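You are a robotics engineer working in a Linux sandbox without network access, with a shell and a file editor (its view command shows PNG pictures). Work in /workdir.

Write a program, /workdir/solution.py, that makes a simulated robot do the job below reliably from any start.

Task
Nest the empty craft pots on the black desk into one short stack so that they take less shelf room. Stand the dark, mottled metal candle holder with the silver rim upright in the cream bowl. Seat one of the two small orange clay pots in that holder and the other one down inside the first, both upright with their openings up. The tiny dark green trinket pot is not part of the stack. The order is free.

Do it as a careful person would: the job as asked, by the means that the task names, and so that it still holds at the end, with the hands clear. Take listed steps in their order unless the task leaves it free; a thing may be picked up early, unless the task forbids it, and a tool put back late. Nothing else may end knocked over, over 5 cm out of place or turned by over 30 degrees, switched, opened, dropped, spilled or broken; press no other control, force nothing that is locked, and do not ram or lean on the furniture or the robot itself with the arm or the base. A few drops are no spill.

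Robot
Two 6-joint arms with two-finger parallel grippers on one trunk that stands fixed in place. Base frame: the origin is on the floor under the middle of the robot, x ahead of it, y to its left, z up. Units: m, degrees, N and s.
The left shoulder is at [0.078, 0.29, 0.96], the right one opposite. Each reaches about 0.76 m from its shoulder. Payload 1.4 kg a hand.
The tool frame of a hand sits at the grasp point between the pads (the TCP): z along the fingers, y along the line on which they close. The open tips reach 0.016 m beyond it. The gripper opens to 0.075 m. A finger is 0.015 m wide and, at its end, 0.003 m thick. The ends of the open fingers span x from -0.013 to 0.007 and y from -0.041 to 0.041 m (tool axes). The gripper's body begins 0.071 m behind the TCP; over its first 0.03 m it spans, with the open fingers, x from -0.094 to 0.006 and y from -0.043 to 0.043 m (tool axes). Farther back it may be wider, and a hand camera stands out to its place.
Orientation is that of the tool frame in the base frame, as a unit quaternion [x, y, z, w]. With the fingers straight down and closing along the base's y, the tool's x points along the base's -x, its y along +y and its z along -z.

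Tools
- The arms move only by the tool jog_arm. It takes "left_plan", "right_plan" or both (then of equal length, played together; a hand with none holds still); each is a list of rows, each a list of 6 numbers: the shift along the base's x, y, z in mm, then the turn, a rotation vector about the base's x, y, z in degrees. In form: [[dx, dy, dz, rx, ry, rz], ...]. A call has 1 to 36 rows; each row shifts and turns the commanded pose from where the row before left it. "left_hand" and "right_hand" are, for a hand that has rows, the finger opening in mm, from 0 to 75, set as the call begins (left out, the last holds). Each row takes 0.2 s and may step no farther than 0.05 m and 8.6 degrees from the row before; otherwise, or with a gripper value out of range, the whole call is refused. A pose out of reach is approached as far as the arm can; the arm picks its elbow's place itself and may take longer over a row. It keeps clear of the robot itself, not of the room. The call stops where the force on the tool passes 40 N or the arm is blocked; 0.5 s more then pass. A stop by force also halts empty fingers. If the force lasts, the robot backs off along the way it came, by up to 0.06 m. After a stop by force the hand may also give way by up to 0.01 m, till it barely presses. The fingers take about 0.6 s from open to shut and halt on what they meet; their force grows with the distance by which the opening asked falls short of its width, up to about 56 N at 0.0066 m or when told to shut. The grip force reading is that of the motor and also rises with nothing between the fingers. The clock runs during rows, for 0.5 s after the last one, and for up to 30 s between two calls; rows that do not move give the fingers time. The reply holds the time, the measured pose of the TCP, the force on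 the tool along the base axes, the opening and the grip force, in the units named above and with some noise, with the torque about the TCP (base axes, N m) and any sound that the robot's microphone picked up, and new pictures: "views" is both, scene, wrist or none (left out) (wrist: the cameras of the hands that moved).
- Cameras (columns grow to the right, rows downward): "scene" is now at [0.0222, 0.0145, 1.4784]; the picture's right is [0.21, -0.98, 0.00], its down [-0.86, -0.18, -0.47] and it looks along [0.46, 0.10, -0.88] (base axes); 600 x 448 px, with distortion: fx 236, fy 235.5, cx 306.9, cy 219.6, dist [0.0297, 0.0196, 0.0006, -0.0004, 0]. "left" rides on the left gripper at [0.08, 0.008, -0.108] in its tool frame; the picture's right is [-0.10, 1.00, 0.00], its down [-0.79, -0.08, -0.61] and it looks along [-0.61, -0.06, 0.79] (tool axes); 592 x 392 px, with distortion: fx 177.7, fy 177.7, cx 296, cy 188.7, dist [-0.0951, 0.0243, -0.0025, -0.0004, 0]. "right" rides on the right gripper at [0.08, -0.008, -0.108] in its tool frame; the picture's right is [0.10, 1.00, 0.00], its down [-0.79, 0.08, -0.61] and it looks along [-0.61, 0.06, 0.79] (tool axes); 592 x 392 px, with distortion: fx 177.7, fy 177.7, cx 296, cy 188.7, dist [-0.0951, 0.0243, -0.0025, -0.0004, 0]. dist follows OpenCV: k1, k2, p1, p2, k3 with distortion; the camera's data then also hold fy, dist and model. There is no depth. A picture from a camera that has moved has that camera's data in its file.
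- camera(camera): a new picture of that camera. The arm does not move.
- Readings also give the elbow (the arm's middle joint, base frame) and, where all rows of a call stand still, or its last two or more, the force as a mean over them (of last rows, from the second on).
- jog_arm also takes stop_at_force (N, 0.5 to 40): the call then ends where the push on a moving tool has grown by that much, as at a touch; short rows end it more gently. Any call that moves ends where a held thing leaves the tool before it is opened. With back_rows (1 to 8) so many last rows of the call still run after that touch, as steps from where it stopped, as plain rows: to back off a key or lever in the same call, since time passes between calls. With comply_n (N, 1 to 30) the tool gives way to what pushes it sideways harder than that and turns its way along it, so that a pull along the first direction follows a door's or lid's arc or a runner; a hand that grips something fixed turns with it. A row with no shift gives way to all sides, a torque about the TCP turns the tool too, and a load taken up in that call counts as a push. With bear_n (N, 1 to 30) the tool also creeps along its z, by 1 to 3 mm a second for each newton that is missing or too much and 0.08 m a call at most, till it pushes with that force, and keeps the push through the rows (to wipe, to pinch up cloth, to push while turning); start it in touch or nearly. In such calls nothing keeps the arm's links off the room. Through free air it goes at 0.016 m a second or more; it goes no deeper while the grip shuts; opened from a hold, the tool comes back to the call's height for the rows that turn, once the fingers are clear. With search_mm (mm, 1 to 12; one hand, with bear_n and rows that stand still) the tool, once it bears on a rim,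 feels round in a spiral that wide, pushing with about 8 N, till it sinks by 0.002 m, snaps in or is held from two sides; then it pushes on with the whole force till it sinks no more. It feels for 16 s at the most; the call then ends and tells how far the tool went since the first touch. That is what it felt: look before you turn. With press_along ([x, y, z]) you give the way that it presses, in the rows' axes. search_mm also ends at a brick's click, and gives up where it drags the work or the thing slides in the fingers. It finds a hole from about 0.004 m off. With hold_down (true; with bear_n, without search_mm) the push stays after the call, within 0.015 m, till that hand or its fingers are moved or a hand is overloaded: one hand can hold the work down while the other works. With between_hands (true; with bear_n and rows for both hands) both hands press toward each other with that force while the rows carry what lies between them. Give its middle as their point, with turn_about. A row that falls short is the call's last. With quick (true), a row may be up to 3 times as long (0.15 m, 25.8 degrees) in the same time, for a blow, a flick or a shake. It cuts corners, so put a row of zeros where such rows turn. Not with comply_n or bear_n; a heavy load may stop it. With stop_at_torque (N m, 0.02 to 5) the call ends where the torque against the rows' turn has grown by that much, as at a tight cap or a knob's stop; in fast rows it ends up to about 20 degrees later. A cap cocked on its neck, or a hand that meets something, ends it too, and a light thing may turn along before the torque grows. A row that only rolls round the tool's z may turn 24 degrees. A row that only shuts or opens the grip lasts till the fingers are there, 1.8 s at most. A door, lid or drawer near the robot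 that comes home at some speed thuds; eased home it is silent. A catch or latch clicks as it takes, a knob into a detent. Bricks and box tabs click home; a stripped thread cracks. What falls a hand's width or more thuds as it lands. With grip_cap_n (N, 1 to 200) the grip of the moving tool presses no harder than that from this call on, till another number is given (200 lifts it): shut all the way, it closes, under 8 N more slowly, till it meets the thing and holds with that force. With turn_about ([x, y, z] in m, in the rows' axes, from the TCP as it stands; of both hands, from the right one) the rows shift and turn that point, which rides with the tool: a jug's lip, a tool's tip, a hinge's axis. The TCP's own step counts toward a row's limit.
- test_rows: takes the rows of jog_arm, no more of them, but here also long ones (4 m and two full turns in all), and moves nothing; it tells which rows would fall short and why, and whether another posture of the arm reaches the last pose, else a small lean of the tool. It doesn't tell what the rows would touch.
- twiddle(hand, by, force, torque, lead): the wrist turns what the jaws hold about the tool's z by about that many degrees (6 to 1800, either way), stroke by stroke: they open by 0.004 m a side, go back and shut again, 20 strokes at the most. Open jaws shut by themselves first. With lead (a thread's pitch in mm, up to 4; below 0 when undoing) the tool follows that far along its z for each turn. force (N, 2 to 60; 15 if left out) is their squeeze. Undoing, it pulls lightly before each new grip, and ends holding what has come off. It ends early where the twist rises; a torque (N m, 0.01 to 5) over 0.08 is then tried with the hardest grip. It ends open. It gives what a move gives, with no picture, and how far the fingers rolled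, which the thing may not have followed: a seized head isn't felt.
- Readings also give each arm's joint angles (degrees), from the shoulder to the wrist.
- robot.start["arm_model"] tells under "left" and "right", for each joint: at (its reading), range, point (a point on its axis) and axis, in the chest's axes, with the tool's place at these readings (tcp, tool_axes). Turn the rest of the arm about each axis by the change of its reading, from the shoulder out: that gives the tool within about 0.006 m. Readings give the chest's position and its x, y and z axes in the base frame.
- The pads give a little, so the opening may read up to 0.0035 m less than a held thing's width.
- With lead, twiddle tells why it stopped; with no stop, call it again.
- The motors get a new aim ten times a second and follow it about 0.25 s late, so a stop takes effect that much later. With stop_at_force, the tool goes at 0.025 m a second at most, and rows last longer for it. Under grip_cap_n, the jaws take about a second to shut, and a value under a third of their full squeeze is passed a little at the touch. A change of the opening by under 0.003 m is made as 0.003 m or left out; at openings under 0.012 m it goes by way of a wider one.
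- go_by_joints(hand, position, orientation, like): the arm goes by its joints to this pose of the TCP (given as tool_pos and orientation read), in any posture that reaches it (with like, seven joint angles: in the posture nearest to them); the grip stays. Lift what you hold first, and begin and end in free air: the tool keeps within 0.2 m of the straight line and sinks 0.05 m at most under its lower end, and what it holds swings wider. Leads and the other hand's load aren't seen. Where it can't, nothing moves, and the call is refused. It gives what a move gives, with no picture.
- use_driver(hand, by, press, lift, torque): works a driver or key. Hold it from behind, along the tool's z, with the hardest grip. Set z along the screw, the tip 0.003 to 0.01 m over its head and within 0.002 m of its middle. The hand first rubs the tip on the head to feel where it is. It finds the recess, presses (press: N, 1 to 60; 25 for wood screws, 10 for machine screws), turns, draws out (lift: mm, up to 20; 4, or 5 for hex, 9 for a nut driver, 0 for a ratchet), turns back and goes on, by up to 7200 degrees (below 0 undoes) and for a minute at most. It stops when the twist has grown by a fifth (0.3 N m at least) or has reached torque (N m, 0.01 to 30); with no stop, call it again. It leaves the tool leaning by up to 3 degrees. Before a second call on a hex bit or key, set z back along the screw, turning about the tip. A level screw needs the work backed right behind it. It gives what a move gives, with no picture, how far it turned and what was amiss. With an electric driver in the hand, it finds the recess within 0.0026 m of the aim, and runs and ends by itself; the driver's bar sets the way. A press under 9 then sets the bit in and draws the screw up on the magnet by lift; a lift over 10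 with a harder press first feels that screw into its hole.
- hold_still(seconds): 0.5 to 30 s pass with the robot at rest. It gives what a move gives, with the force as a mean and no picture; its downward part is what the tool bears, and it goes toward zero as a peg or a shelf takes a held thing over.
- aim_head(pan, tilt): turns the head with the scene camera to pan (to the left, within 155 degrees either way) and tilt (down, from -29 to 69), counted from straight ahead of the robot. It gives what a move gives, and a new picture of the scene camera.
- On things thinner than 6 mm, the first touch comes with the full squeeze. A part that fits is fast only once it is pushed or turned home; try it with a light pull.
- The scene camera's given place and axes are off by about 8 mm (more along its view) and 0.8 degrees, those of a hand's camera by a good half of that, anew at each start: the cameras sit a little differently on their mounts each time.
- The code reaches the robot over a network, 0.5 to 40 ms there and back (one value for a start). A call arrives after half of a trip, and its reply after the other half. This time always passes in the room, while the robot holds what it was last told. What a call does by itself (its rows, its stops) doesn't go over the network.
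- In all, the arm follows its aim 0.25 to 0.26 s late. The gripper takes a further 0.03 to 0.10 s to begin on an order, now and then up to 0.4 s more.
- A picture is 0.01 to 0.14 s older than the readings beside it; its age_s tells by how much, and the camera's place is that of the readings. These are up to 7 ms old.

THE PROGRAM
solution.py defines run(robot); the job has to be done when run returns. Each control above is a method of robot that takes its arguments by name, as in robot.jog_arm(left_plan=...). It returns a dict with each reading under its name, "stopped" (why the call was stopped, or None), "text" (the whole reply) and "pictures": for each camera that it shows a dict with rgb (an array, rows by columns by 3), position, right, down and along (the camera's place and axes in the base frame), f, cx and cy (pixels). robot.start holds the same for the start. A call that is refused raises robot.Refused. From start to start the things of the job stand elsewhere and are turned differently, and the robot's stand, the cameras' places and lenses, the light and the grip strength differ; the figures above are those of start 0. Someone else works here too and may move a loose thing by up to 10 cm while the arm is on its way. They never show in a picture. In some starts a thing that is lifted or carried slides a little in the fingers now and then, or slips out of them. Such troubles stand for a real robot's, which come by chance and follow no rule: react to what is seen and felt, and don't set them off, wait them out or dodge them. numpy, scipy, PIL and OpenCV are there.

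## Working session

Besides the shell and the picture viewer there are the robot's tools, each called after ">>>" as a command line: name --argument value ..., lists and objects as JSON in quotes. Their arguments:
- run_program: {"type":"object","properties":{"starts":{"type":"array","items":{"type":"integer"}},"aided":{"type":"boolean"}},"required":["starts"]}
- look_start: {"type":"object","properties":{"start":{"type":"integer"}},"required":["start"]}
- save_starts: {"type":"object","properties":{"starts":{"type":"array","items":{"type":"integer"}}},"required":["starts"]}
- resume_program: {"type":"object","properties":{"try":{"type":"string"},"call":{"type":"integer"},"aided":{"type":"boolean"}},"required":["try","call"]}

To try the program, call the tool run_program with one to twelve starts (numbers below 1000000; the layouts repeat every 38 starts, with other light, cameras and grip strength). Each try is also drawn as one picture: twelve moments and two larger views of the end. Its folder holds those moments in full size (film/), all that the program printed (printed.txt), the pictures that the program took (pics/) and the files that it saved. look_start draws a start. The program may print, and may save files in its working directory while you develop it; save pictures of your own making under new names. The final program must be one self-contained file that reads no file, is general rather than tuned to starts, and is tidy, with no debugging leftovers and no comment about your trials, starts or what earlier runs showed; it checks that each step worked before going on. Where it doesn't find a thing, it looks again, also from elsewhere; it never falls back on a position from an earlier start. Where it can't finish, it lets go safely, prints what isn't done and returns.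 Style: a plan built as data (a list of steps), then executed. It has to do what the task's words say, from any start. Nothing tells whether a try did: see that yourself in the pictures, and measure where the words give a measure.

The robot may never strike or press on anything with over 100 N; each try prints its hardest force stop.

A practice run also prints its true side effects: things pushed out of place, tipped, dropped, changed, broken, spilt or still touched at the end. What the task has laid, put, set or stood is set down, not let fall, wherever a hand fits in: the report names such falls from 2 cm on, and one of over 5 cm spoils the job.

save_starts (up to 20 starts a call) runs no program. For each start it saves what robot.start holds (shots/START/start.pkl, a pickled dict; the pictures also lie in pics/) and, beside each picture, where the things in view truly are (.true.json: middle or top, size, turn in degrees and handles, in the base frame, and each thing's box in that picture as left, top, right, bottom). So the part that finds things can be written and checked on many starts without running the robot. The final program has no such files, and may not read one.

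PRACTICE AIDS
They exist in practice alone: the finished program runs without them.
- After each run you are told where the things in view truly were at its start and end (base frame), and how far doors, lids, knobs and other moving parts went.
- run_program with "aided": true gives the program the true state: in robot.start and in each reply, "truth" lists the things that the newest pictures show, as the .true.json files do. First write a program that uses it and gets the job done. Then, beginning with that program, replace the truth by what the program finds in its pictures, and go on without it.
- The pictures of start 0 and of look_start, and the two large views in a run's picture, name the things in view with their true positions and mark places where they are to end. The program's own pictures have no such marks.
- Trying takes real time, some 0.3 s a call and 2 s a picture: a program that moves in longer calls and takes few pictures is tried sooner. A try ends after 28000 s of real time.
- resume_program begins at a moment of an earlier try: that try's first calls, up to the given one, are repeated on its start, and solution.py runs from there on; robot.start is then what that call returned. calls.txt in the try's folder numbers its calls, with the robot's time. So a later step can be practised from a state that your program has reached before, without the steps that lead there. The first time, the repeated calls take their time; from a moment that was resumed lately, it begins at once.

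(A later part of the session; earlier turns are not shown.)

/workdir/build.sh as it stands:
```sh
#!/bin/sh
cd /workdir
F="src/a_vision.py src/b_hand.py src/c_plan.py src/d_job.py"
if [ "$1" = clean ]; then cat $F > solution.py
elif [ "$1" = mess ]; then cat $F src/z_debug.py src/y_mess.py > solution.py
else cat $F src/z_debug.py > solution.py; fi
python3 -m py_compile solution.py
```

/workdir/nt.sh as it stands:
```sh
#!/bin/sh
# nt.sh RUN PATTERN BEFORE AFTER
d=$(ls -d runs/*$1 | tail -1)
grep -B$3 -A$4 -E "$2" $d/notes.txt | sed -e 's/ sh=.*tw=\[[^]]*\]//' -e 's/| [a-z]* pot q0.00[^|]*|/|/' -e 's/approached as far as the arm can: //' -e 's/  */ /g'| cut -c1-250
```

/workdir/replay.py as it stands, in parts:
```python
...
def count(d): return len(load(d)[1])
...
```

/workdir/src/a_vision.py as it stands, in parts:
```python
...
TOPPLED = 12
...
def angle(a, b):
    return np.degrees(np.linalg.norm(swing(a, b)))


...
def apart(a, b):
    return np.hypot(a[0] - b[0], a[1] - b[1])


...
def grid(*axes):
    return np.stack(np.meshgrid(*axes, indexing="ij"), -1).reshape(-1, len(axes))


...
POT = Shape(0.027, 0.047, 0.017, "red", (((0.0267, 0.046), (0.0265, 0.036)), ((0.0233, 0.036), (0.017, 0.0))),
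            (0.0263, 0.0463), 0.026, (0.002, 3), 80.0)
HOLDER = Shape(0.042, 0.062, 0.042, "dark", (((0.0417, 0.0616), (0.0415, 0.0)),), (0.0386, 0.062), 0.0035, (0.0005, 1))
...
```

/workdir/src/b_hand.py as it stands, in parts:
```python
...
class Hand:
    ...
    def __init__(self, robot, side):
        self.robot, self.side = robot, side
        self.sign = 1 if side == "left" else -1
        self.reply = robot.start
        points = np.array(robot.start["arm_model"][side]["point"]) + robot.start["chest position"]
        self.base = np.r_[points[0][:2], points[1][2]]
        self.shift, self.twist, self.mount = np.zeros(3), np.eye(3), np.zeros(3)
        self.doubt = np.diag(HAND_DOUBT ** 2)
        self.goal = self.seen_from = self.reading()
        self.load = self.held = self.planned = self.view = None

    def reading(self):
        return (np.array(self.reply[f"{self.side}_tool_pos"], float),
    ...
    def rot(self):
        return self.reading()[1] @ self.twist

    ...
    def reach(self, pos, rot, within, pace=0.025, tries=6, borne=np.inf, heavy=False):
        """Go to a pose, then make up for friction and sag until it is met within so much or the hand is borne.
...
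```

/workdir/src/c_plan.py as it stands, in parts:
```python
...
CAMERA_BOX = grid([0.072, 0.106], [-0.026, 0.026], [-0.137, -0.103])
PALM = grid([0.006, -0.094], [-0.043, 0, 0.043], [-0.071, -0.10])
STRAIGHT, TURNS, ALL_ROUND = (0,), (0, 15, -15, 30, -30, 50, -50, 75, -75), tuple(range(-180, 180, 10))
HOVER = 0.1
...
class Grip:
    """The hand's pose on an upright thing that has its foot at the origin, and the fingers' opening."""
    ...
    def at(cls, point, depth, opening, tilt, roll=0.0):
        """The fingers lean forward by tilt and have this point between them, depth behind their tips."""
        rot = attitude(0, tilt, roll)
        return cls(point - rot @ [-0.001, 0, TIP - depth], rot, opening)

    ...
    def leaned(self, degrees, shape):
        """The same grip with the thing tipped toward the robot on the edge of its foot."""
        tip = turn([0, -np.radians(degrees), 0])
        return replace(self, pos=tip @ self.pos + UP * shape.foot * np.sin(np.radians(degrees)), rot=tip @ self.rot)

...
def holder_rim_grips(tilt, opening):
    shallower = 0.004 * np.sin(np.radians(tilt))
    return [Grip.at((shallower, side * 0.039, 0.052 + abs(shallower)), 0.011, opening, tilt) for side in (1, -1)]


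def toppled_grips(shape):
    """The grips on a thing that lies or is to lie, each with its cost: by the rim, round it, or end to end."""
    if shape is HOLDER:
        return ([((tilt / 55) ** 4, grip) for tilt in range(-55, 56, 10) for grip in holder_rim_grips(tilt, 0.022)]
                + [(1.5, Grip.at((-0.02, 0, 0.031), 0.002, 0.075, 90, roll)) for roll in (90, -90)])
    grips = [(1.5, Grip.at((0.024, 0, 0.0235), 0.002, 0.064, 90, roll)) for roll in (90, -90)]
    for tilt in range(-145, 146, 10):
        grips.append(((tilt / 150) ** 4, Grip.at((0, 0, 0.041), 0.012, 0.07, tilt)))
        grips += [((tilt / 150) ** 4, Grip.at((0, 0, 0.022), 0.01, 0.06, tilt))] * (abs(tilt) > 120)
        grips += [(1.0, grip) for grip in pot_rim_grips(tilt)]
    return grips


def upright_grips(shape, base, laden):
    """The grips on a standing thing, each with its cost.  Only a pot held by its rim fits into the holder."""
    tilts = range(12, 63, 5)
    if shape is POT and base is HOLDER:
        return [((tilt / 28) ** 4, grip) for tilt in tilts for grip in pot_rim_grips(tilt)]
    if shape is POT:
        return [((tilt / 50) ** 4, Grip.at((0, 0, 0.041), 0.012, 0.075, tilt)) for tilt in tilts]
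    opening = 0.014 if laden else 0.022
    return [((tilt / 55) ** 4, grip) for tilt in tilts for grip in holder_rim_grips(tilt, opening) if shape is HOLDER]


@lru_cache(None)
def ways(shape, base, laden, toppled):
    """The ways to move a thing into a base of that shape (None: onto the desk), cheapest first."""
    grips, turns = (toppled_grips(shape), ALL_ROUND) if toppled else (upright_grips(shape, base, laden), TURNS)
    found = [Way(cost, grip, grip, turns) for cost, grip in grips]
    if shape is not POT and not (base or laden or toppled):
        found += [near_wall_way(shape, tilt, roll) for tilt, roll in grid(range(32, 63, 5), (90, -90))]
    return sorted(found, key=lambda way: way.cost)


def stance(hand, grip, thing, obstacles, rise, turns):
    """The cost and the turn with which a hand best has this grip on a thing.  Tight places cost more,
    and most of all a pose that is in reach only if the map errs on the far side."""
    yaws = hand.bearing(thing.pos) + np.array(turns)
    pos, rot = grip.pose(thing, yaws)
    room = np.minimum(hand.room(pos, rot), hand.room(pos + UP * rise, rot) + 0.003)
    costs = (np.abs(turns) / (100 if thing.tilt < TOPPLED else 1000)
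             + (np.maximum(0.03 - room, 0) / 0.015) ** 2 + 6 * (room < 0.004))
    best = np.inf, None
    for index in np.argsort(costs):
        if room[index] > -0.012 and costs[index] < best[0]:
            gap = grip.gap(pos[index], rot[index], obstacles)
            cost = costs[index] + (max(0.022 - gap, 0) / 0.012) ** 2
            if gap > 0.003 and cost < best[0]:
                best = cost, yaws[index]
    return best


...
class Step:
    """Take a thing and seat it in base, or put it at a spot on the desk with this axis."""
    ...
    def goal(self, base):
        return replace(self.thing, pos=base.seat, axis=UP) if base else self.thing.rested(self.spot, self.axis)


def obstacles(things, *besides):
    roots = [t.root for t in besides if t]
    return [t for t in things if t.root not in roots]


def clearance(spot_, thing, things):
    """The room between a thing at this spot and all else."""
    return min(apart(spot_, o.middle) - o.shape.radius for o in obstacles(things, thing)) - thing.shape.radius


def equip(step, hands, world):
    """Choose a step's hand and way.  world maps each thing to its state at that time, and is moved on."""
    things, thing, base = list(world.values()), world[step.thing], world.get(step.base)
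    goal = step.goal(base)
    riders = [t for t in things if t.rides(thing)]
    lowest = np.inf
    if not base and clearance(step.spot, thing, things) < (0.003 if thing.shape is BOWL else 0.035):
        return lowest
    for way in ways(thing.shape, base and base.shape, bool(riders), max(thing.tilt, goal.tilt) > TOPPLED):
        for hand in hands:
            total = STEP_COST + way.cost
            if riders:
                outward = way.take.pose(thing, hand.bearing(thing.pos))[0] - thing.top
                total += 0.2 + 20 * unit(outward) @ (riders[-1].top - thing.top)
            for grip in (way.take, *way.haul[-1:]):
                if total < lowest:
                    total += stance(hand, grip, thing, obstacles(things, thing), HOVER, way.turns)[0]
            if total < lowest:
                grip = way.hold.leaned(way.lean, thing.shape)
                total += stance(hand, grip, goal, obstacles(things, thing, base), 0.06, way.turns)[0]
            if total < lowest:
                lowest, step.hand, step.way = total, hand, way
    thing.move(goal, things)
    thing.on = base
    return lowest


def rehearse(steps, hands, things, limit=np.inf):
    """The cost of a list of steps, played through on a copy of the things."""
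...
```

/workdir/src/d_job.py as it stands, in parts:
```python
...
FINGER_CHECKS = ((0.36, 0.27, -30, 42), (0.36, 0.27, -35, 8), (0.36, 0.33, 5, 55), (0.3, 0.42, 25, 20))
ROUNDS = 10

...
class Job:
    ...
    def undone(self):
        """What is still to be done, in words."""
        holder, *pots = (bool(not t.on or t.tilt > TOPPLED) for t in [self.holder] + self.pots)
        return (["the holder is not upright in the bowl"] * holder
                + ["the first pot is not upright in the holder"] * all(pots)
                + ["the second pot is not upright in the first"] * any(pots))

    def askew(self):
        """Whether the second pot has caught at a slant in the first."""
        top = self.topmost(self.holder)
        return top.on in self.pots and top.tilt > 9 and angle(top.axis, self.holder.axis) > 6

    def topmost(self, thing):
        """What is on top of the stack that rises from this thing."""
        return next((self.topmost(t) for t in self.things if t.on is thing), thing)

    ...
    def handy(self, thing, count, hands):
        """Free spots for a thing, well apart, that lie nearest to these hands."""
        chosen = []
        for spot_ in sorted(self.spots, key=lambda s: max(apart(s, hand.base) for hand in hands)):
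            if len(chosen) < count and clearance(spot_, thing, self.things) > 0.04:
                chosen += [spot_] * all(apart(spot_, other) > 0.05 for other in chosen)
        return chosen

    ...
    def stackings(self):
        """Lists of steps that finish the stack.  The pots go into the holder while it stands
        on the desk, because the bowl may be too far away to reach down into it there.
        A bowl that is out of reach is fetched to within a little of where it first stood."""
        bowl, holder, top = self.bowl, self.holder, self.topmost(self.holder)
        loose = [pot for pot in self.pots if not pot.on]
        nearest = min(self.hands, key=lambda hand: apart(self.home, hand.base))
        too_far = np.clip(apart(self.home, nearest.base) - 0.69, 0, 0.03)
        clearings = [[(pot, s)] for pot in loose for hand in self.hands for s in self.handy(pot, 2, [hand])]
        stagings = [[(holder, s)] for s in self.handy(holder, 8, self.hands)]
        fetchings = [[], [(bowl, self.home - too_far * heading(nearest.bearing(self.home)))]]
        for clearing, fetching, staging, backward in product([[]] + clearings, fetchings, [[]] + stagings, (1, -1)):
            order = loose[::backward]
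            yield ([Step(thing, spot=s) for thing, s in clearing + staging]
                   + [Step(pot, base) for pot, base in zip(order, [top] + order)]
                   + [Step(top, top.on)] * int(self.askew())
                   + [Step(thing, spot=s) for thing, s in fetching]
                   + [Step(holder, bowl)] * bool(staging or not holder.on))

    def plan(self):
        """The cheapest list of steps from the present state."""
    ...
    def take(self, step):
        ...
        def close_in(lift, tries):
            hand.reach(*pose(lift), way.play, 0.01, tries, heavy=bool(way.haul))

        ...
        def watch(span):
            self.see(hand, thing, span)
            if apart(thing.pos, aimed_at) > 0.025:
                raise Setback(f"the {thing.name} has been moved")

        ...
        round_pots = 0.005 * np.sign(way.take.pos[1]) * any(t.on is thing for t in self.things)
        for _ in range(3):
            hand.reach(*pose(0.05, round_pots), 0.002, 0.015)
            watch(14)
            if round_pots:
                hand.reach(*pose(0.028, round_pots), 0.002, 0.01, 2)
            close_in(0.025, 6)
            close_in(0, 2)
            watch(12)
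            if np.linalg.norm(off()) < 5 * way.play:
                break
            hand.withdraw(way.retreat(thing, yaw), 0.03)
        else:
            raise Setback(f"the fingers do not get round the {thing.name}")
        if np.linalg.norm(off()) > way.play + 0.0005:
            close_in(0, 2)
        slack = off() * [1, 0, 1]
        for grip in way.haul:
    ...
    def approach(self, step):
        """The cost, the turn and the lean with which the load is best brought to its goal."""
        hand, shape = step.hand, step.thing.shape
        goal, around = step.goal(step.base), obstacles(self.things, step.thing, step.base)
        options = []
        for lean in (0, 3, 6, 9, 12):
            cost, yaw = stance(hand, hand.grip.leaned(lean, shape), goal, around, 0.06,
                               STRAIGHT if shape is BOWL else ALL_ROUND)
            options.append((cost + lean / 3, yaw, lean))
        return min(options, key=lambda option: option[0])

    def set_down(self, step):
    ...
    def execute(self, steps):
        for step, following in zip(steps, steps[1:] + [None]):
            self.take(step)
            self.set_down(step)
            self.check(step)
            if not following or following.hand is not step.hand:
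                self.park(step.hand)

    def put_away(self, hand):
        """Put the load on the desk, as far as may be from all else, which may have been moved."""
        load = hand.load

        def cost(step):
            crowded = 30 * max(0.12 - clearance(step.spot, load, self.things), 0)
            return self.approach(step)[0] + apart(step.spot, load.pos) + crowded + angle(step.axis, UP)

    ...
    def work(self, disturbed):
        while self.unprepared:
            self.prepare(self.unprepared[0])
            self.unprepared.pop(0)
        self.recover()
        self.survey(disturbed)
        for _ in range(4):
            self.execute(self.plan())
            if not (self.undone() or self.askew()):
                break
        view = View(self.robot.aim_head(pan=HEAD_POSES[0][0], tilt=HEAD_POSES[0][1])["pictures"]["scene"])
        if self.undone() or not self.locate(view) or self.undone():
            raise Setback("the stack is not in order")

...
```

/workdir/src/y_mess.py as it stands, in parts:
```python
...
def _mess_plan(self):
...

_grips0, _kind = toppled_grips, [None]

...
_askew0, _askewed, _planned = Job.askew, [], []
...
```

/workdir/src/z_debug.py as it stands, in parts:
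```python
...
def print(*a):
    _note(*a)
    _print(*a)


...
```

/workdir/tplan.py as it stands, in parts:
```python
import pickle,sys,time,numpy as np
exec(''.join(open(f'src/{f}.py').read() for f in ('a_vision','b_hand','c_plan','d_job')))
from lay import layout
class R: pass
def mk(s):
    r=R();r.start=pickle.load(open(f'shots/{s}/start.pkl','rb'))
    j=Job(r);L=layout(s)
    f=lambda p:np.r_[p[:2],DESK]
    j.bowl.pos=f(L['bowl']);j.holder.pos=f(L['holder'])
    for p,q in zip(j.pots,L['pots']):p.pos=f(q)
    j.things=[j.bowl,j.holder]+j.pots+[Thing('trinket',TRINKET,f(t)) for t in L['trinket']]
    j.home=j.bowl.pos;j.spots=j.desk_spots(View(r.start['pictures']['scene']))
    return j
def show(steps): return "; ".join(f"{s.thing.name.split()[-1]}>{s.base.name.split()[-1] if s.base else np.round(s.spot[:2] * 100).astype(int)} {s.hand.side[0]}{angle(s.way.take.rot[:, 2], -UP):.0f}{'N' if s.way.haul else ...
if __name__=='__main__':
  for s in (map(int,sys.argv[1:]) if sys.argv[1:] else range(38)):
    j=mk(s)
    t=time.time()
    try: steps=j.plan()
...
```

```bash
cd /workdir && python3 - <<'E'
def edit(p,pairs):
    s=open(p).read()
    for a,b in pairs:
        assert s.count(a)==1,a
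        s=s.replace(a,b)
    open(p,'w').write(s)
edit('src/b_hand.py',[
('''        self.load = self.held = self.planned = self.view = None
''','''        self.load = self.held = self.planned = self.view = None
        self.balked = []
''')])
edit('src/c_plan.py',[
('''PALM = grid([0.006, -0.094], [-0.043, 0, 0.043], [-0.071, -0.10])
''','''PALM = np.vstack([grid([0.006, -0.094], [-0.043, 0, 0.043], [-0.071, -0.10]), [-0.14, 0, -0.085]])
'''),
('''UP * shape.foot * np.sin(np.radians(degrees)), rot''','''UP * shape.foot * abs(tip[0, 2]), rot'''),
('''def upright_grips(shape, base, laden):
    """The grips on a standing thing, each with its cost.  Only a pot held by its rim fits into the holder."""''',
'''def upright_grips(shape, confined, laden):
    """The grips on a standing thing, each with its cost.  Within the holder there is room for a grip on a rim only."""'''),
("    if shape is POT and base is HOLDER:\n","    if shape is POT and confined:\n"),
('''def ways(shape, base, laden, toppled):
    """The ways to move a thing into a base of that shape (None: onto the desk), cheapest first."""
    grips, turns = (toppled_grips(shape), ALL_ROUND) if toppled else (upright_grips(shape, base, laden), TURNS)
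''','''def ways(shape, confined, laden, toppled):
    """The ways to move a thing, cheapest first."""
    grips, turns = (toppled_grips(shape), ALL_ROUND) if toppled else (upright_grips(shape, confined, laden), TURNS)
'''),
("not (base or laden or toppled)","not (confined or laden or toppled)"),
('''    """The cost and the turn with which a hand best has this grip on a thing.  Tight places cost more,
    and most of all a pose that is in reach only if the map errs on the far side."""''',
'''    """The cost and the turn with which a hand best has this grip on a thing.  Tight places cost more, so does
    an attitude in which the hand has just failed, and most of all a pose at the very end of its reach."""'''),
('''             + (np.maximum(0.03 - room, 0) / 0.015) ** 2 + 6 * (room < 0.004))
''','''             + sum(2 * ((rot * failed).sum((1, 2)) > 2.7) for failed in hand.balked)
             + (np.maximum(0.03 - room, 0) / 0.015) ** 2 + 6 * (room < 0.004))
'''),
('''    return min(apart(spot_, o.middle) - o.shape.radius for o in obstacles(things, thing)) - thing.shape.radius
''','''    gaps = [apart(spot_, o.middle) - o.shape.radius - thing.shape.radius for o in obstacles(things, thing)]
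    return min(gaps, default=np.inf)
'''),
('''    for way in ways(thing.shape, base and base.shape, bool(riders), max(thing.tilt, goal.tilt) > TOPPLED):
''','''    confined = base is not None and (base.shape is not POT or thing.on is base)
    for way in ways(thing.shape, confined, bool(riders), not base and max(thing.tilt, goal.tilt) > TOPPLED):
''')])
edit('src/d_job.py',[
("ROUNDS = 10","ROUNDS = 16"),
('''    def askew(self):
        """Whether the second pot has caught at a slant in the first."""
        top = self.topmost(self.holder)
        return top.on in self.pots and top.tilt > 9 and angle(top.axis, self.holder.axis) > 6

''',''),
('''        A bowl that is out of reach is fetched to within a little of where it first stood."""
''','''        A bowl that is out of reach is fetched to within a little of where it first stood.
        A pot that has caught at a slant in the other one is seated anew."""
'''),
('''        loose = [pot for pot in self.pots if not pot.on]
''','''        loose = [pot for pot in self.pots if not pot.on]
        askew = bool(not loose and (top.tilt > TOPPLED or angle(top.axis, holder.axis) > 7))
'''),
('''        stagings = [[(holder, s)] for s in self.handy(holder, 8, self.hands)]
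''','''        stagings = [[]] * (not (askew and holder.on)) + [[(holder, s)] for s in self.handy(holder, 8, self.hands)]
'''),
("fetchings, [[]] + stagings, (1, -1))","fetchings, stagings, (1, -1))"),
("[Step(top, top.on)] * int(self.askew())","[Step(top, top.on)] * askew"),
('''            self.execute(self.plan())
            if not (self.undone() or self.askew()):
                break
''','''            if self.undone():
                self.execute(self.plan())
'''),
("way.play, 0.01, tries, heavy=bool(way.haul))","way.play, 0.01, tries, borne=10, heavy=bool(way.haul))"),
('''            watch(12)
''','''            if thing.tilt < TOPPLED:
                watch(12)
'''),
('''        for lean in (0, 3, 6, 9, 12):''','''        for lean in (0, 3, 6, 9, 12, -4, -8):'''),
("cost + lean / 3,","cost + abs(lean) / 3,"),
('''            self.take(step)
            self.set_down(step)
''','''            try:
                self.take(step)
            except Setback:
                step.hand.balked += [step.hand.rot] * int(step.thing.tilt > TOPPLED)
                raise
            for hand in self.hands:
                hand.balked.clear()
            self.set_down(step)
''')])
s=open('src/y_mess.py').read()
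a=s.index("_grips0, _kind")
s=s[:a]+'''_grips0, _kind, _planned, _askewed = toppled_grips, [None], [], []


def toppled_grips(shape):
    kinds = {"rim": lambda g: g.opening < 0.03, "end": lambda g: abs(g.rot[2, 1]) > 0.9}
    return [(c + 5 * bool(_kind[0] and not kinds[_kind[0]](g)), g) for c, g in _grips0(shape)]


def _kind_plan(self):
    fresh = len(_messed) > len(_planned)
    _kind[0] = ("rim", "end")[len(_messed) % 2] if fresh else None
    _planned.extend([1] * fresh)
    ways.cache_clear()
    steps = _mess_plan(self)
    pairs = [k for k, s in enumerate(steps) if s.base and s.base.shape is POT]
    if pairs and not _askewed:
        _askewed.append(1)
        steps.insert(pairs[0] + 1, Step(steps[pairs[0]].thing, steps[pairs[0]].base))
        if rehearse(steps, self.hands, self.things) == np.inf:
            print("no reseat")
            del steps[pairs[0] + 1]
            rehearse(steps, self.hands, self.things)
    return steps


Job.plan = _kind_plan
'''
open('src/y_mess.py','w').write(s)
E
./build.sh mess && python3 -c "import solution"; awk 'length>120{print FILENAME": "FNR": "length}' src/[a-d]_*.py; export OMP_NUM_THREADS=1 OPENBLAS_NUM_THREADS=1; (python3 tplan.py $(seq 0 18) > v/p0.txt & python3 tplan.py $(seq 19 37) > v/p1.txt; wait); cat v/p0.txt v/p1.txt | cut -c1-130
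```

```text
0 3s 7.1 holder>[42  6] r52; pot>holder l12; pot>pot r27; holder>bowl l12
1 3s 6.6 holder>[42  4] r32; pot>holder l12; pot>pot r27; holder>bowl l32
2 3s 6.8 pot>holder r17; pot>pot l52; holder>bowl r52
3 12s 14.1 holder>[40  6] r57N; pot>holder r27; pot>pot l37; holder>bowl r57
4 9s 9.7 holder>[38  0] r57; pot>holder l12; pot>pot l27; holder>bowl l62
5 2s 7.5 holder>[38 10] r47; pot>holder l12; pot>pot l12; holder>bowl r47
6 2s 5.4 pot>holder r17; pot>pot r37; holder>bowl r42
7 9s 8.2 pot>[50 20] l17; pot>holder r12; pot>pot r52; holder>bowl r52
8 8s 8.3 pot>holder r17; pot>pot l42; holder>bowl l62
9 2s 5.7 pot>holder l27; pot>pot l27; holder>bowl l32
10 14s 13.8 holder>[38  0] r57N; pot>holder l27; pot>pot l47; holder>bowl l62
11 13s 9.5 holder>[42 12] l52N; pot>holder l12; pot>pot r27; holder>bowl l17
12 14s 13.8 pot>[38 24] r42; holder>[40  2] r57N; pot>holder l12; pot>pot r42; holder>bowl l57
13 6s 8.4 holder>[44 16] r62; pot>holder l12; pot>pot l12; holder>bowl l27
14 9s 9.6 pot>holder r27; pot>pot l52; holder>bowl l62
15 4s 7.6 holder>[38  6] l52; pot>holder l12; pot>pot l22; holder>bowl l42
16 2s 6.1 pot>holder r22; pot>pot l42; holder>bowl r42
17 2s 6.4 holder>[38 -4] r27; pot>holder l12; pot>pot l12; holder>bowl l32
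18 9s 10.7 holder>[38  2] r52N; pot>holder l27; pot>pot r37; holder>bowl l47
19 13s 13.0 holder>[38  0] r57N; pot>holder l22; pot>pot r32; holder>bowl l57
20 2s 6.6 pot>holder r12; pot>pot l52; holder>bowl r47
21 3s 6.9 holder>[38 12] r32; pot>holder l12; pot>pot l12; holder>bowl l47
22 2s 6.4 holder>[ 42 -10] r22; pot>holder r12; pot>pot l22; holder>bowl l27
23 3s 7.0 holder>[38 -6] r12; pot>holder r12; pot>pot l32; holder>bowl r47
24 3s 7.2 holder>[38 10] r42; pot>holder l12; pot>pot r32; holder>bowl l42
25 3s 7.3 holder>[ 50 -12] r42; pot>holder r12; pot>pot r12; holder>bowl l42
26 3s 6.4 holder>[38  0] r22; pot>holder l12; pot>pot r27; holder>bowl l32
27 2s 6.2 holder>[38 -6] r12; pot>holder l12; pot>pot r12; holder>bowl l17
28 2s 6.7 pot>holder r22; pot>pot r42; holder>bowl l57
29 7s 7.9 holder>[38  0] r37; pot>holder l12; pot>pot r27; holder>bowl l57
30 2s 5.6 pot>holder r12; pot>pot l47; holder>bowl r27
31 8s 8.4 holder>[38  0] r42; pot>holder l12; pot>pot l27; holder>bowl l62
32 4s 7.5 holder>[38  0] r12; pot>holder l12; pot>pot l22; holder>bowl l57
33 21s 13.1 pot>holder r12; pot>pot r52; bowl>[72  6] l47N; holder>bowl l62
34 2s 6.7 pot>holder r12; pot>pot l52; holder>bowl r52
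35 12s 12.1 holder>[56 28] l52N; pot>holder l22; pot>pot l32; holder>bowl l62
36 3s 6.4 pot>holder r12; pot>pot r42; holder>bowl r57
37 8s 8.1 holder>[44  0] r32; pot>holder r12; pot>pot l27; holder>bowl l62
```

```bash
cd /workdir && cat >> src/y_mess.py <<'E'
_rightings0 = Job.rightings
Job.rightings = lambda self, thing: (s for s in _rightings0(self, thing) if len(s) == 2 or _kind[0] != "end")
E
./build.sh mess && python3 -c "import solution"; rm -rf runs/01[2-5]_*/pics runs/01[2-9]_*/look*.jpg; df -h /workdir | tail -1
```

```text
/dev/vda        252G  6.8G   75G   9% /
```

>>> run_program --starts '[0,1,9,20,26,30]' --aided true

```text
start 0: the program ran to its end; ended at 873 s after 468 calls; force stops 0; side effects: none; picture: runs/023_start0/film.png
truly, at the start (base frame, m): votive holder middle [0.665, -0.056, 0.771], turned 109.0 degrees; sorting bowl middle [0.539, 0.188, 0.762], turned -6.0 degrees; small clay pot middle [0.542, -0.031, 0.763], turned 15.0 degrees; small clay pot middle [0.378, 0.333, 0.763], turned 70.0 degrees; trinket pot lid middle [0.444, 0.447, 0.781], turned -45.0 degrees; trinket pot middle [0.444, 0.447, 0.757], turned -45.0 degrees
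truly, at the end (base frame, m): votive holder middle [0.592, 0.157, 0.78], turned 170.0 degrees; sorting bowl middle [0.592, 0.158, 0.762], turned -7.0 degrees; small clay pot middle [0.595, 0.167, 0.804], turned -26.0 degrees; small clay pot middle [0.594, 0.167, 0.776], turned 61.0 degrees; trinket pot lid middle [0.444, 0.447, 0.781], turned -45.0 degrees; trinket pot middle [0.444, 0.447, 0.757], turned -45.0 degrees
Setback: practice drop
tumble0 5s pot q0.88 tilt 80 yaw 32 [506. 128. 764.] truth ([0.492, 0.114, 0.76], 82)
tumble1 5s pot q1.08 tilt 0 yaw 0 [398. 346. 764.] truth ([0.378, 0.333, 0.763], 0)
plan 8s: pot>[38 10]lying r125; pot>[38 10] l45
Setback: practice drop
tumble2 6s pot q0.98 tilt 80 yaw -177 [580. 304. 764.] truth ([0.573, 0.293, 0.76], 82)
tumble3 7s pot q1.01 tilt 0 yaw 0 [415.  71. 764.] truth ([0.403, 0.06, 0.763], 0)
plan 5s: pot>[38 16] l15R
plan 3s: holder>[46 24] r47R; pot>holder l12R; pot>pot l12; holder>bowl l27R
  !! call 210 t=426.5 ['stopped in row 7 (right hand): the held thing left the tool; the commanded pose is now the measured one']
Setback: stopped in row 7 (right hand): the held thing left the tool; the commanded pose is now the measured one
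tumble4 6s pot q1.10 tilt 0 yaw 0 [423.  70. 764.] truth ([0.403, 0.06, 0.763], 0)
tumble5 6s pot q1.09 tilt 0 yaw 0 [388. 155. 764.] truth ([0.368, 0.147, 0.763], 0)
plan 2s: holder>[50 28] l52R; pot>holder l12R; pot>pot l12; holder>bowl l27R
  !! call 241 t=502.2 ['stopped in row 2 (left hand): the held thing left the tool; the commanded pose is now the measured one']
Setback: stopped in row 2 (left hand): the held thing left the tool; the commanded pose is now the measured one
tumble6 7s pot q1.10 tilt 0 yaw 0 [424.  68. 764.] truth ([0.403, 0.06, 0.763], 0)
tumble7 8s pot q1.08 tilt 0 yaw 0 [391. 153. 764.] truth ([0.368, 0.147, 0.763], 0)
plan 4s: holder>[50 28] l52R; pot>holder l12R; pot>pot l12; holder>bowl l27R
  !! call 278 t=590.5 ['stopped in row 6 (left hand): the held thing left the tool; the commanded pose is now the measured one']
Setback: stopped in row 6 (left hand): the held thing left the tool; the commanded pose is now the measured one
tumble8 6s pot q1.09 tilt 0 yaw 0 [424.  67. 764.] truth ([0.403, 0.06, 0.763], 0)
tumble9 6s pot q1.10 tilt 0 yaw 0 [387. 154. 764.] truth ([0.368, 0.147, 0.763], 0)
plan 3s: holder>[46 24] r47R; pot>holder l12R; pot>pot l12; holder>bowl l27R
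Done: both pots are nested in the holder, and the holder stands in the bowl.
end tilts [('holder', 1), ('g bowl', 0), ('ay pot', 1), ('ay pot', 1)]

start 1: the program ran to its end; ended at 569 s after 352 calls; force stops 0; side effects: none; picture: runs/023_start1/film.png
truly, at the start (base frame, m): votive holder middle [0.622, -0.181, 0.771], turned -126.0 degrees; sorting bowl middle [0.61, 0.146, 0.762], turned 88.0 degrees; small clay pot middle [0.544, -0.037, 0.763], turned -167.0 degrees; small clay pot middle [0.436, 0.185, 0.763], turned 156.0 degrees; trinket pot lid middle [0.523, 0.31, 0.781], turned -45.0 degrees; trinket pot middle [0.523, 0.31, 0.757], turned -45.0 degrees
truly, at the end (base frame, m): votive holder middle [0.609, 0.146, 0.78], turned -91.0 degrees; sorting bowl middle [0.609, 0.146, 0.762], turned 88.0 degrees; small clay pot middle [0.615, 0.146, 0.776], turned 81.0 degrees; small clay pot middle [0.616, 0.145, 0.802], turned 141.0 degrees; trinket pot lid middle [0.523, 0.31, 0.781], turned -45.0 degrees; trinket pot middle [0.523, 0.31, 0.757], turned -45.0 degrees
Setback: the pot is not where it was
tumble0 6s pot q1.09 tilt 0 yaw 0 [533. -20. 764.] truth ([0.544, -0.037, 0.763], 0)
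tumble1 5s pot q1.08 tilt 0 yaw 0 [395. 280. 764.] truth ([0.406, 0.26, 0.763], 0)
Setback: practice drop
tumble2 4s pot q0.97 tilt 80 yaw 39 [545.  31. 764.] truth ([0.563, 0.013, 0.76], 82)
tumble3 4s pot q1.10 tilt 0 yaw 0 [394. 277. 764.] truth ([0.406, 0.26, 0.763], 0)
plan 6s: pot>[42  4]lying r115; pot>[42  4] l15R
plan 11s: pot>holder r27R; pot>pot r52; holder>bowl r62R
Done: both pots are nested in the holder, and the holder stands in the bowl.
end tilts [('holder', 1), ('g bowl', 0), ('ay pot', 1), ('ay pot', 4)]

start 9: the program ran to its end; ended at 593 s after 350 calls; force stops 0; side effects: none; picture: runs/023_start9/film.png
truly, at the start (base frame, m): votive holder middle [0.563, 0.058, 0.771], turned -123.0 degrees; sorting bowl middle [0.621, 0.241, 0.762], turned 48.0 degrees; small clay pot middle [0.433, -0.027, 0.763], turned 72.0 degrees; small clay pot middle [0.452, 0.212, 0.763], turned -39.0 degrees; trinket pot lid middle [0.389, 0.431, 0.781], turned -45.0 degrees; trinket pot middle [0.389, 0.431, 0.757], turned -45.0 degrees
truly, at the end (base frame, m): votive holder middle [0.621, 0.24, 0.78], turned -107.0 degrees; sorting bowl middle [0.621, 0.241, 0.762], turned 48.0 degrees; small clay pot middle [0.621, 0.248, 0.776], turned -61.0 degrees; small clay pot middle [0.621, 0.248, 0.802], turned 10.0 degrees; trinket pot lid middle [0.389, 0.431, 0.781], turned -45.0 degrees; trinket pot middle [0.389, 0.431, 0.757], turned -45.0 degrees
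Setback: practice drop
tumble0 4s pot q0.97 tilt 80 yaw -11 [ 668. -183.  764.] truth ([0.663, -0.171, 0.76], 82)
tumble1 4s pot q1.07 tilt 0 yaw 0 [464. 214. 764.] truth ([0.452, 0.212, 0.763], 0)
plan 5s: pot>[38  4]lying r125; pot>[38  4] l55
Setback: practice drop
tumble2 6s pot q1.10 tilt 0 yaw 0 [ 599. -108.  764.] truth ([0.582, -0.103, 0.763], 0)
tumble3 6s pot q1.06 tilt 0 yaw 0 [389.  38. 764.] truth ([0.374, 0.04, 0.763], 0)
plan 3s: pot>holder l22R; pot>pot r37; holder>bowl l27R
Done: both pots are nested in the holder, and the holder stands in the bowl.
end tilts [('holder', 1), ('g bowl', 0), ('ay pot', 1), ('ay pot', 1)]

start 20: the program ran to its end; ended at 724 s after 405 calls; force stops 0; side effects: none; picture: runs/023_start20/film.png
truly, at the start (base frame, m): votive holder middle [0.505, -0.189, 0.771], turned 32.0 degrees; sorting bowl middle [0.631, 0.018, 0.762], turned -31.0 degrees; small clay pot middle [0.373, 0.028, 0.763], turned -66.0 degrees; small clay pot middle [0.505, 0.254, 0.763], turned -108.0 degrees
truly, at the end (base frame, m): votive holder middle [0.543, 0.058, 0.78], turned 60.0 degrees; sorting bowl middle [0.543, 0.057, 0.762], turned -29.0 degrees; small clay pot middle [0.533, 0.059, 0.776], turned 69.0 degrees; small clay pot middle [0.533, 0.058, 0.804], turned 100.0 degrees
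Setback: practice drop
tumble0 4s pot q0.98 tilt 80 yaw 118 [ 551. -263.  764.] truth ([0.559, -0.265, 0.76], 82)
tumble1 4s pot q1.10 tilt 0 yaw 0 [510. 262. 764.] truth ([0.505, 0.254, 0.763], 0)
plan 8s: pot>[38 -8]lying r75; pot>[38 -8] r45
Setback: practice drop
tumble2 5s pot q1.00 tilt 80 yaw -39 [550. -74. 764.] truth ([0.554, -0.074, 0.76], 82)
tumble3 6s pot q1.10 tilt 0 yaw 0 [384. -80. 764.] truth ([0.387, -0.082, 0.763], 0)
plan 10s: pot>[38 14]lying l125; pot>[38 14] r35R
Setback: the pot is not where it was
tumble4 6s pot q0.98 tilt 80 yaw -39 [552. -73. 764.] truth ([0.554, -0.074, 0.76], 82)
tumble5 7s pot q1.10 tilt 0 yaw 0 [385. -79. 764.] truth ([0.387, -0.082, 0.763], 0)
plan 9s: pot>[38 14]lying r115; pot>[38 14] l45
plan 3s: pot>holder r12R; pot>pot r27; holder>bowl r37R
Done: both pots are nested in the holder, and the holder stands in the bowl.
end tilts [('holder', 1), ('g bowl', 0), ('ay pot', 1), ('ay pot', 2)]

start 26: the program ran to its end; ended at 606 s after 368 calls; force stops 0; side effects: none; picture: runs/023_start26/film.png
truly, at the start (base frame, m): votive holder middle [0.57, -0.249, 0.771], turned 60.0 degrees; sorting bowl middle [0.607, 0.17, 0.762], turned -116.0 degrees; small clay pot middle [0.56, -0.078, 0.763], turned -175.0 degrees; small clay pot middle [0.414, 0.203, 0.763], turned 49.0 degrees
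truly, at the end (base frame, m): votive holder middle [0.612, 0.168, 0.78], turned 144.0 degrees; sorting bowl middle [0.61, 0.17, 0.762], turned -117.0 degrees; small clay pot middle [0.604, 0.164, 0.775], turned -103.0 degrees; small clay pot middle [0.601, 0.166, 0.801], turned -57.0 degrees
Setback: practice drop
tumble0 4s pot q1.09 tilt 0 yaw 0 [504.  54. 764.] truth ([0.484, 0.044, 0.763], 0)
tumble1 4s pot q1.10 tilt 0 yaw 0 [577. -75. 764.] truth ([0.56, -0.078, 0.763], 0)
Setback: practice drop
tumble2 5s pot q0.99 tilt 80 yaw -54 [ 534. -189.  764.] truth ([0.516, -0.189, 0.76], 82)
tumble3 4s pot q1.07 tilt 0 yaw 0 [506.  52. 764.] truth ([0.484, 0.044, 0.763], 0)
plan 5s: pot>[38  0]lying r75; pot>[38  0] l35R
plan 3s: holder>[38 12] r22R; pot>holder l12R; pot>pot l17; holder>bowl l32R
Done: both pots are nested in the holder, and the holder stands in the bowl.
end tilts [('holder', 7), ('g bowl', 0), ('ay pot', 7), ('ay pot', 8)]

start 30: the program ran to its end; ended at 522 s after 311 calls; force stops 0; side effects: none; picture: runs/023_start30/film.png
truly, at the start (base frame, m): votive holder middle [0.412, -0.245, 0.771], turned 125.0 degrees; sorting bowl middle [0.525, -0.026, 0.762], turned -90.0 degrees; small clay pot middle [0.367, 0.015, 0.763], turned 9.0 degrees; small clay pot middle [0.667, 0.111, 0.763], turned 12.0 degrees
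truly, at the end (base frame, m): votive holder middle [0.525, -0.027, 0.78], turned 129.0 degrees; sorting bowl middle [0.525, -0.026, 0.762], turned -90.0 degrees; small clay pot middle [0.518, -0.024, 0.776], turned 4.0 degrees; small clay pot middle [0.518, -0.023, 0.802], turned 134.0 degrees
Setback: the pot is not where it was
tumble0 4s pot q1.10 tilt 0 yaw 0 [352. -59. 764.] truth ([0.331, -0.055, 0.763], 0)
tumble1 4s pot q1.10 tilt 0 yaw 0 [691. 118. 764.] truth ([0.667, 0.111, 0.763], 0)
Setback: practice drop
tumble2 5s pot q1.00 tilt 80 yaw 31 [651. 202. 764.] truth ([0.634, 0.198, 0.76], 82)
tumble3 4s pot q1.10 tilt 0 yaw 0 [352. -57. 764.] truth ([0.331, -0.055, 0.763], 0)
plan 5s: pot>[58 18]lying l115; pot>[58 18] l35R
plan 2s: pot>holder r12R; pot>pot l52; holder>bowl r27R
Done: both pots are nested in the holder, and the holder stands in the bowl.
end tilts [('holder', 2), ('g bowl', 0), ('ay pot', 2), ('ay pot', 2)]
```

```bash
cd /workdir && python3 - <<'E'
def edit(p,pairs):
    s=open(p).read()
    for a,b in pairs:
        assert s.count(a)==1,a
        s=s.replace(a,b)
    open(p,'w').write(s)
edit('src/c_plan.py',[
('''    """The grips on a thing that lies or is to lie, each with its cost: by the rim, round it, or end to end."""
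    if shape is HOLDER:
        return ([((tilt / 55) ** 4, grip) for tilt in range(-55, 56, 10) for grip in holder_rim_grips(tilt, 0.022)]
                + [(1.5, Grip.at((-0.02, 0, 0.031), 0.002, 0.075, 90, roll)) for roll in (90, -90)])
    grips = [(1.5, Grip.at((0.024, 0, 0.0235), 0.002, 0.064, 90, roll)) for roll in (90, -90)]
''','''    """The grips on a thing that lies or is to lie, each with its cost: round its collar or waist, or by its rim."""
    if shape is HOLDER:
        return [((tilt / 55) ** 4, grip) for tilt in range(-55, 56, 10) for grip in holder_rim_grips(tilt, 0.022)]
    grips = []
''')])
E
sed -n 85,135p src/c_plan.py; grep -c "== pot pot" runs/023_*/notes.txt; ./nt.sh 023_start0 "held thing" 2 3 | grep -v "^Setback\|^tumble" | cut -c1-190; ./nt.sh 023_start20 "is not where" 5 0 | cut -c1-190
```

```text
    haul = Grip(take.pos + pull * [0.7, 0, 0.35], take.rot, on_rim), Grip(take.pos + 0.85 * pull, take.rot, 0.013)
    return Way(1.5 + (tilt / 50) ** 6, take, hold, STRAIGHT, haul, lean)


def pot_rim_grips(tilt):
    return [Grip.at((0, side * 0.023, 0.042), 0.008, 0.02, tilt) for side in (1, -1) if abs(tilt) < 40]


def holder_rim_grips(tilt, opening):
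    shallower = 0.004 * np.sin(np.radians(tilt))
    return [Grip.at((shallower, side * 0.039, 0.052 + abs(shallower)), 0.011, opening, tilt) for side in (1, -1)]


def toppled_grips(shape):
    """The grips on a thing that lies or is to lie, each with its cost: round its collar or waist, or by its rim."""
    if shape is HOLDER:
        return [((tilt / 55) ** 4, grip) for tilt in range(-55, 56, 10) for grip in holder_rim_grips(tilt, 0.022)]
    grips = []
    for tilt in range(-145, 146, 10):
        grips.append(((tilt / 150) ** 4, Grip.at((0, 0, 0.041), 0.012, 0.07, tilt)))
        grips += [((tilt / 150) ** 4, Grip.at((0, 0, 0.022), 0.01, 0.06, tilt))] * (abs(tilt) > 120)
        grips += [(1.0, grip) for grip in pot_rim_grips(tilt)]
    return grips


def upright_grips(shape, confined, laden):
    """The grips on a standing thing, each with its cost.  Within the holder there is room for a grip on a rim only."""
    tilts = range(12, 63, 5)
    if shape is POT and confined:
        return [((tilt / 28) ** 4, grip) for tilt in tilts for grip in pot_rim_grips(tilt)]
    if shape is POT:
        return [((tilt / 50) ** 4, Grip.at((0, 0, 0.041), 0.012, 0.075, tilt)) for tilt in tilts]
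    opening = 0.014 if laden else 0.022
    return [((tilt / 55) ** 4, grip) for tilt in tilts for grip in holder_rim_grips(tilt, opening) if shape is HOLDER]


@lru_cache(None)
def ways(shape, confined, laden, toppled):
    """The ways to move a thing, cheapest first."""
    grips, turns = (toppled_grips(shape), ALL_ROUND) if toppled else (upright_grips(shape, confined, laden), TURNS)
    found = [Way(cost, grip, grip, turns) for cost, grip in grips]
    if shape is not POT and not (confined or laden or toppled):
        found += [near_wall_way(shape, tilt, roll) for tilt, roll in grid(range(32, 63, 5), (90, -90))]
    return sorted(found, key=lambda way: way.cost)


def stance(hand, grip, thing, obstacles, rise, turns):
    """The cost and the turn with which a hand best has this grip on a thing.  Tight places cost more, so does
    an attitude in which the hand has just failed, and most of all a pose at the very end of its reach."""
    yaws = hand.bearing(thing.pos) + np.array(turns)
    pos, rot = grip.pose(thing, yaws)
runs/023_start0/notes.txt:1
runs/023_start1/notes.txt:2
runs/023_start20/notes.txt:2
runs/023_start26/notes.txt:2
runs/023_start30/notes.txt:2
runs/023_start9/notes.txt:2
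L41 c203 r z=0.797 o=23.0 miss=[-1 0 0] | holder q0.90 [694 -57 0] 0d e[29 -1 0] 0d n1
L42 c209 r z=0.864 o=7.7 miss=[-1 0 0] | holder* q0.98 [696 -57 67] 0d e[29 -2 4] 0d n1
 !! call 210 t=426.5 ['stopped in row 7 (right hand): the held thing left the tool; the commanded pose is now the measured one']
L43 c216 l z=0.894 o=20.0 miss=[-1 0 -7] | holder q0.93 [673 62 0] 0d e[22 12 0] 0d n1
L44 c217 l z=0.894 o=20.0 miss=[-1 0 -7] | holder q0.94 [673 62 0] 0d e[22 12 0] 0d n1
L45 c219 l z=0.872 o=20.0 miss=[-5 1 1] n3
--
L50 c232 l z=0.846 o=23.0 miss=[-1 1 0] | holder q0.95 [678 59 0] 0d e[27 9 0] 0d n1
L51 c235 l z=0.796 o=23.0 miss=[0 0 0] | holder q0.78 [677 59 0] 0d e[26 9 0] 0d n1
 !! call 241 t=502.2 ['stopped in row 2 (left hand): the held thing left the tool; the commanded pose is now the measured one']
L52 c249 l z=0.899 o=20.0 miss=[ -1 -1 -17] | holder q0.90 [677 37 0] 0d e[28 5 0] 0d n1
L53 c250 l z=0.899 o=20.0 miss=[ -1 -1 -17] | holder q0.89 [677 37 0] 0d e[28 5 0] 0d n1
L54 c252 l z=0.881 o=20.0 miss=[-5 0 -7] n3
--
L60 c269 l z=0.798 o=23.0 miss=[ 0 0 -1] | holder q0.83 [675 37 0] 0d e[26 5 0] 0d n1
L61 c277 l z=0.856 o=10.0 miss=[1 0 3] | holder* q0.95 [674 36 65] 1d e[28 5 2] 2d n1
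 !! call 278 t=590.5 ['stopped in row 6 (left hand): the held thing left the tool; the commanded pose is now the measured one']
L62 c284 l z=0.884 o=20.0 miss=[ 2 -3 -4] | holder q0.93 [667 6 0] 0d e[29 2 0] 0d n1
L63 c285 l z=0.884 o=20.0 miss=[ 2 -3 -4] | holder q0.93 [667 6 0] 0d e[29 2 0] 0d n1
L64 c287 l z=0.872 o=20.0 miss=[-3 -1 3] n3
plan 10s: pot>[38 14]lying l125; pot>[38 14] r35R
== pot None left [-4. 0. 18.]
L32 c156 l z=0.868 o=59.9 miss=[-2 0 -8] | pot q0.66 [530 -54 20] 80d e[-6 6 4] 82d n3
L33 c159 l z=0.814 o=59.9 miss=[-1 0 0] | pot q0.00 [530 -54 20] 80d e[-6 6 4] 82d n1
L34 c160 l z=0.813 o=59.9 miss=[-1 0 0] | pot q0.00 [530 -54 20] 80d e[-6 6 4] 82d n1
Setback: the pot is not where it was
```

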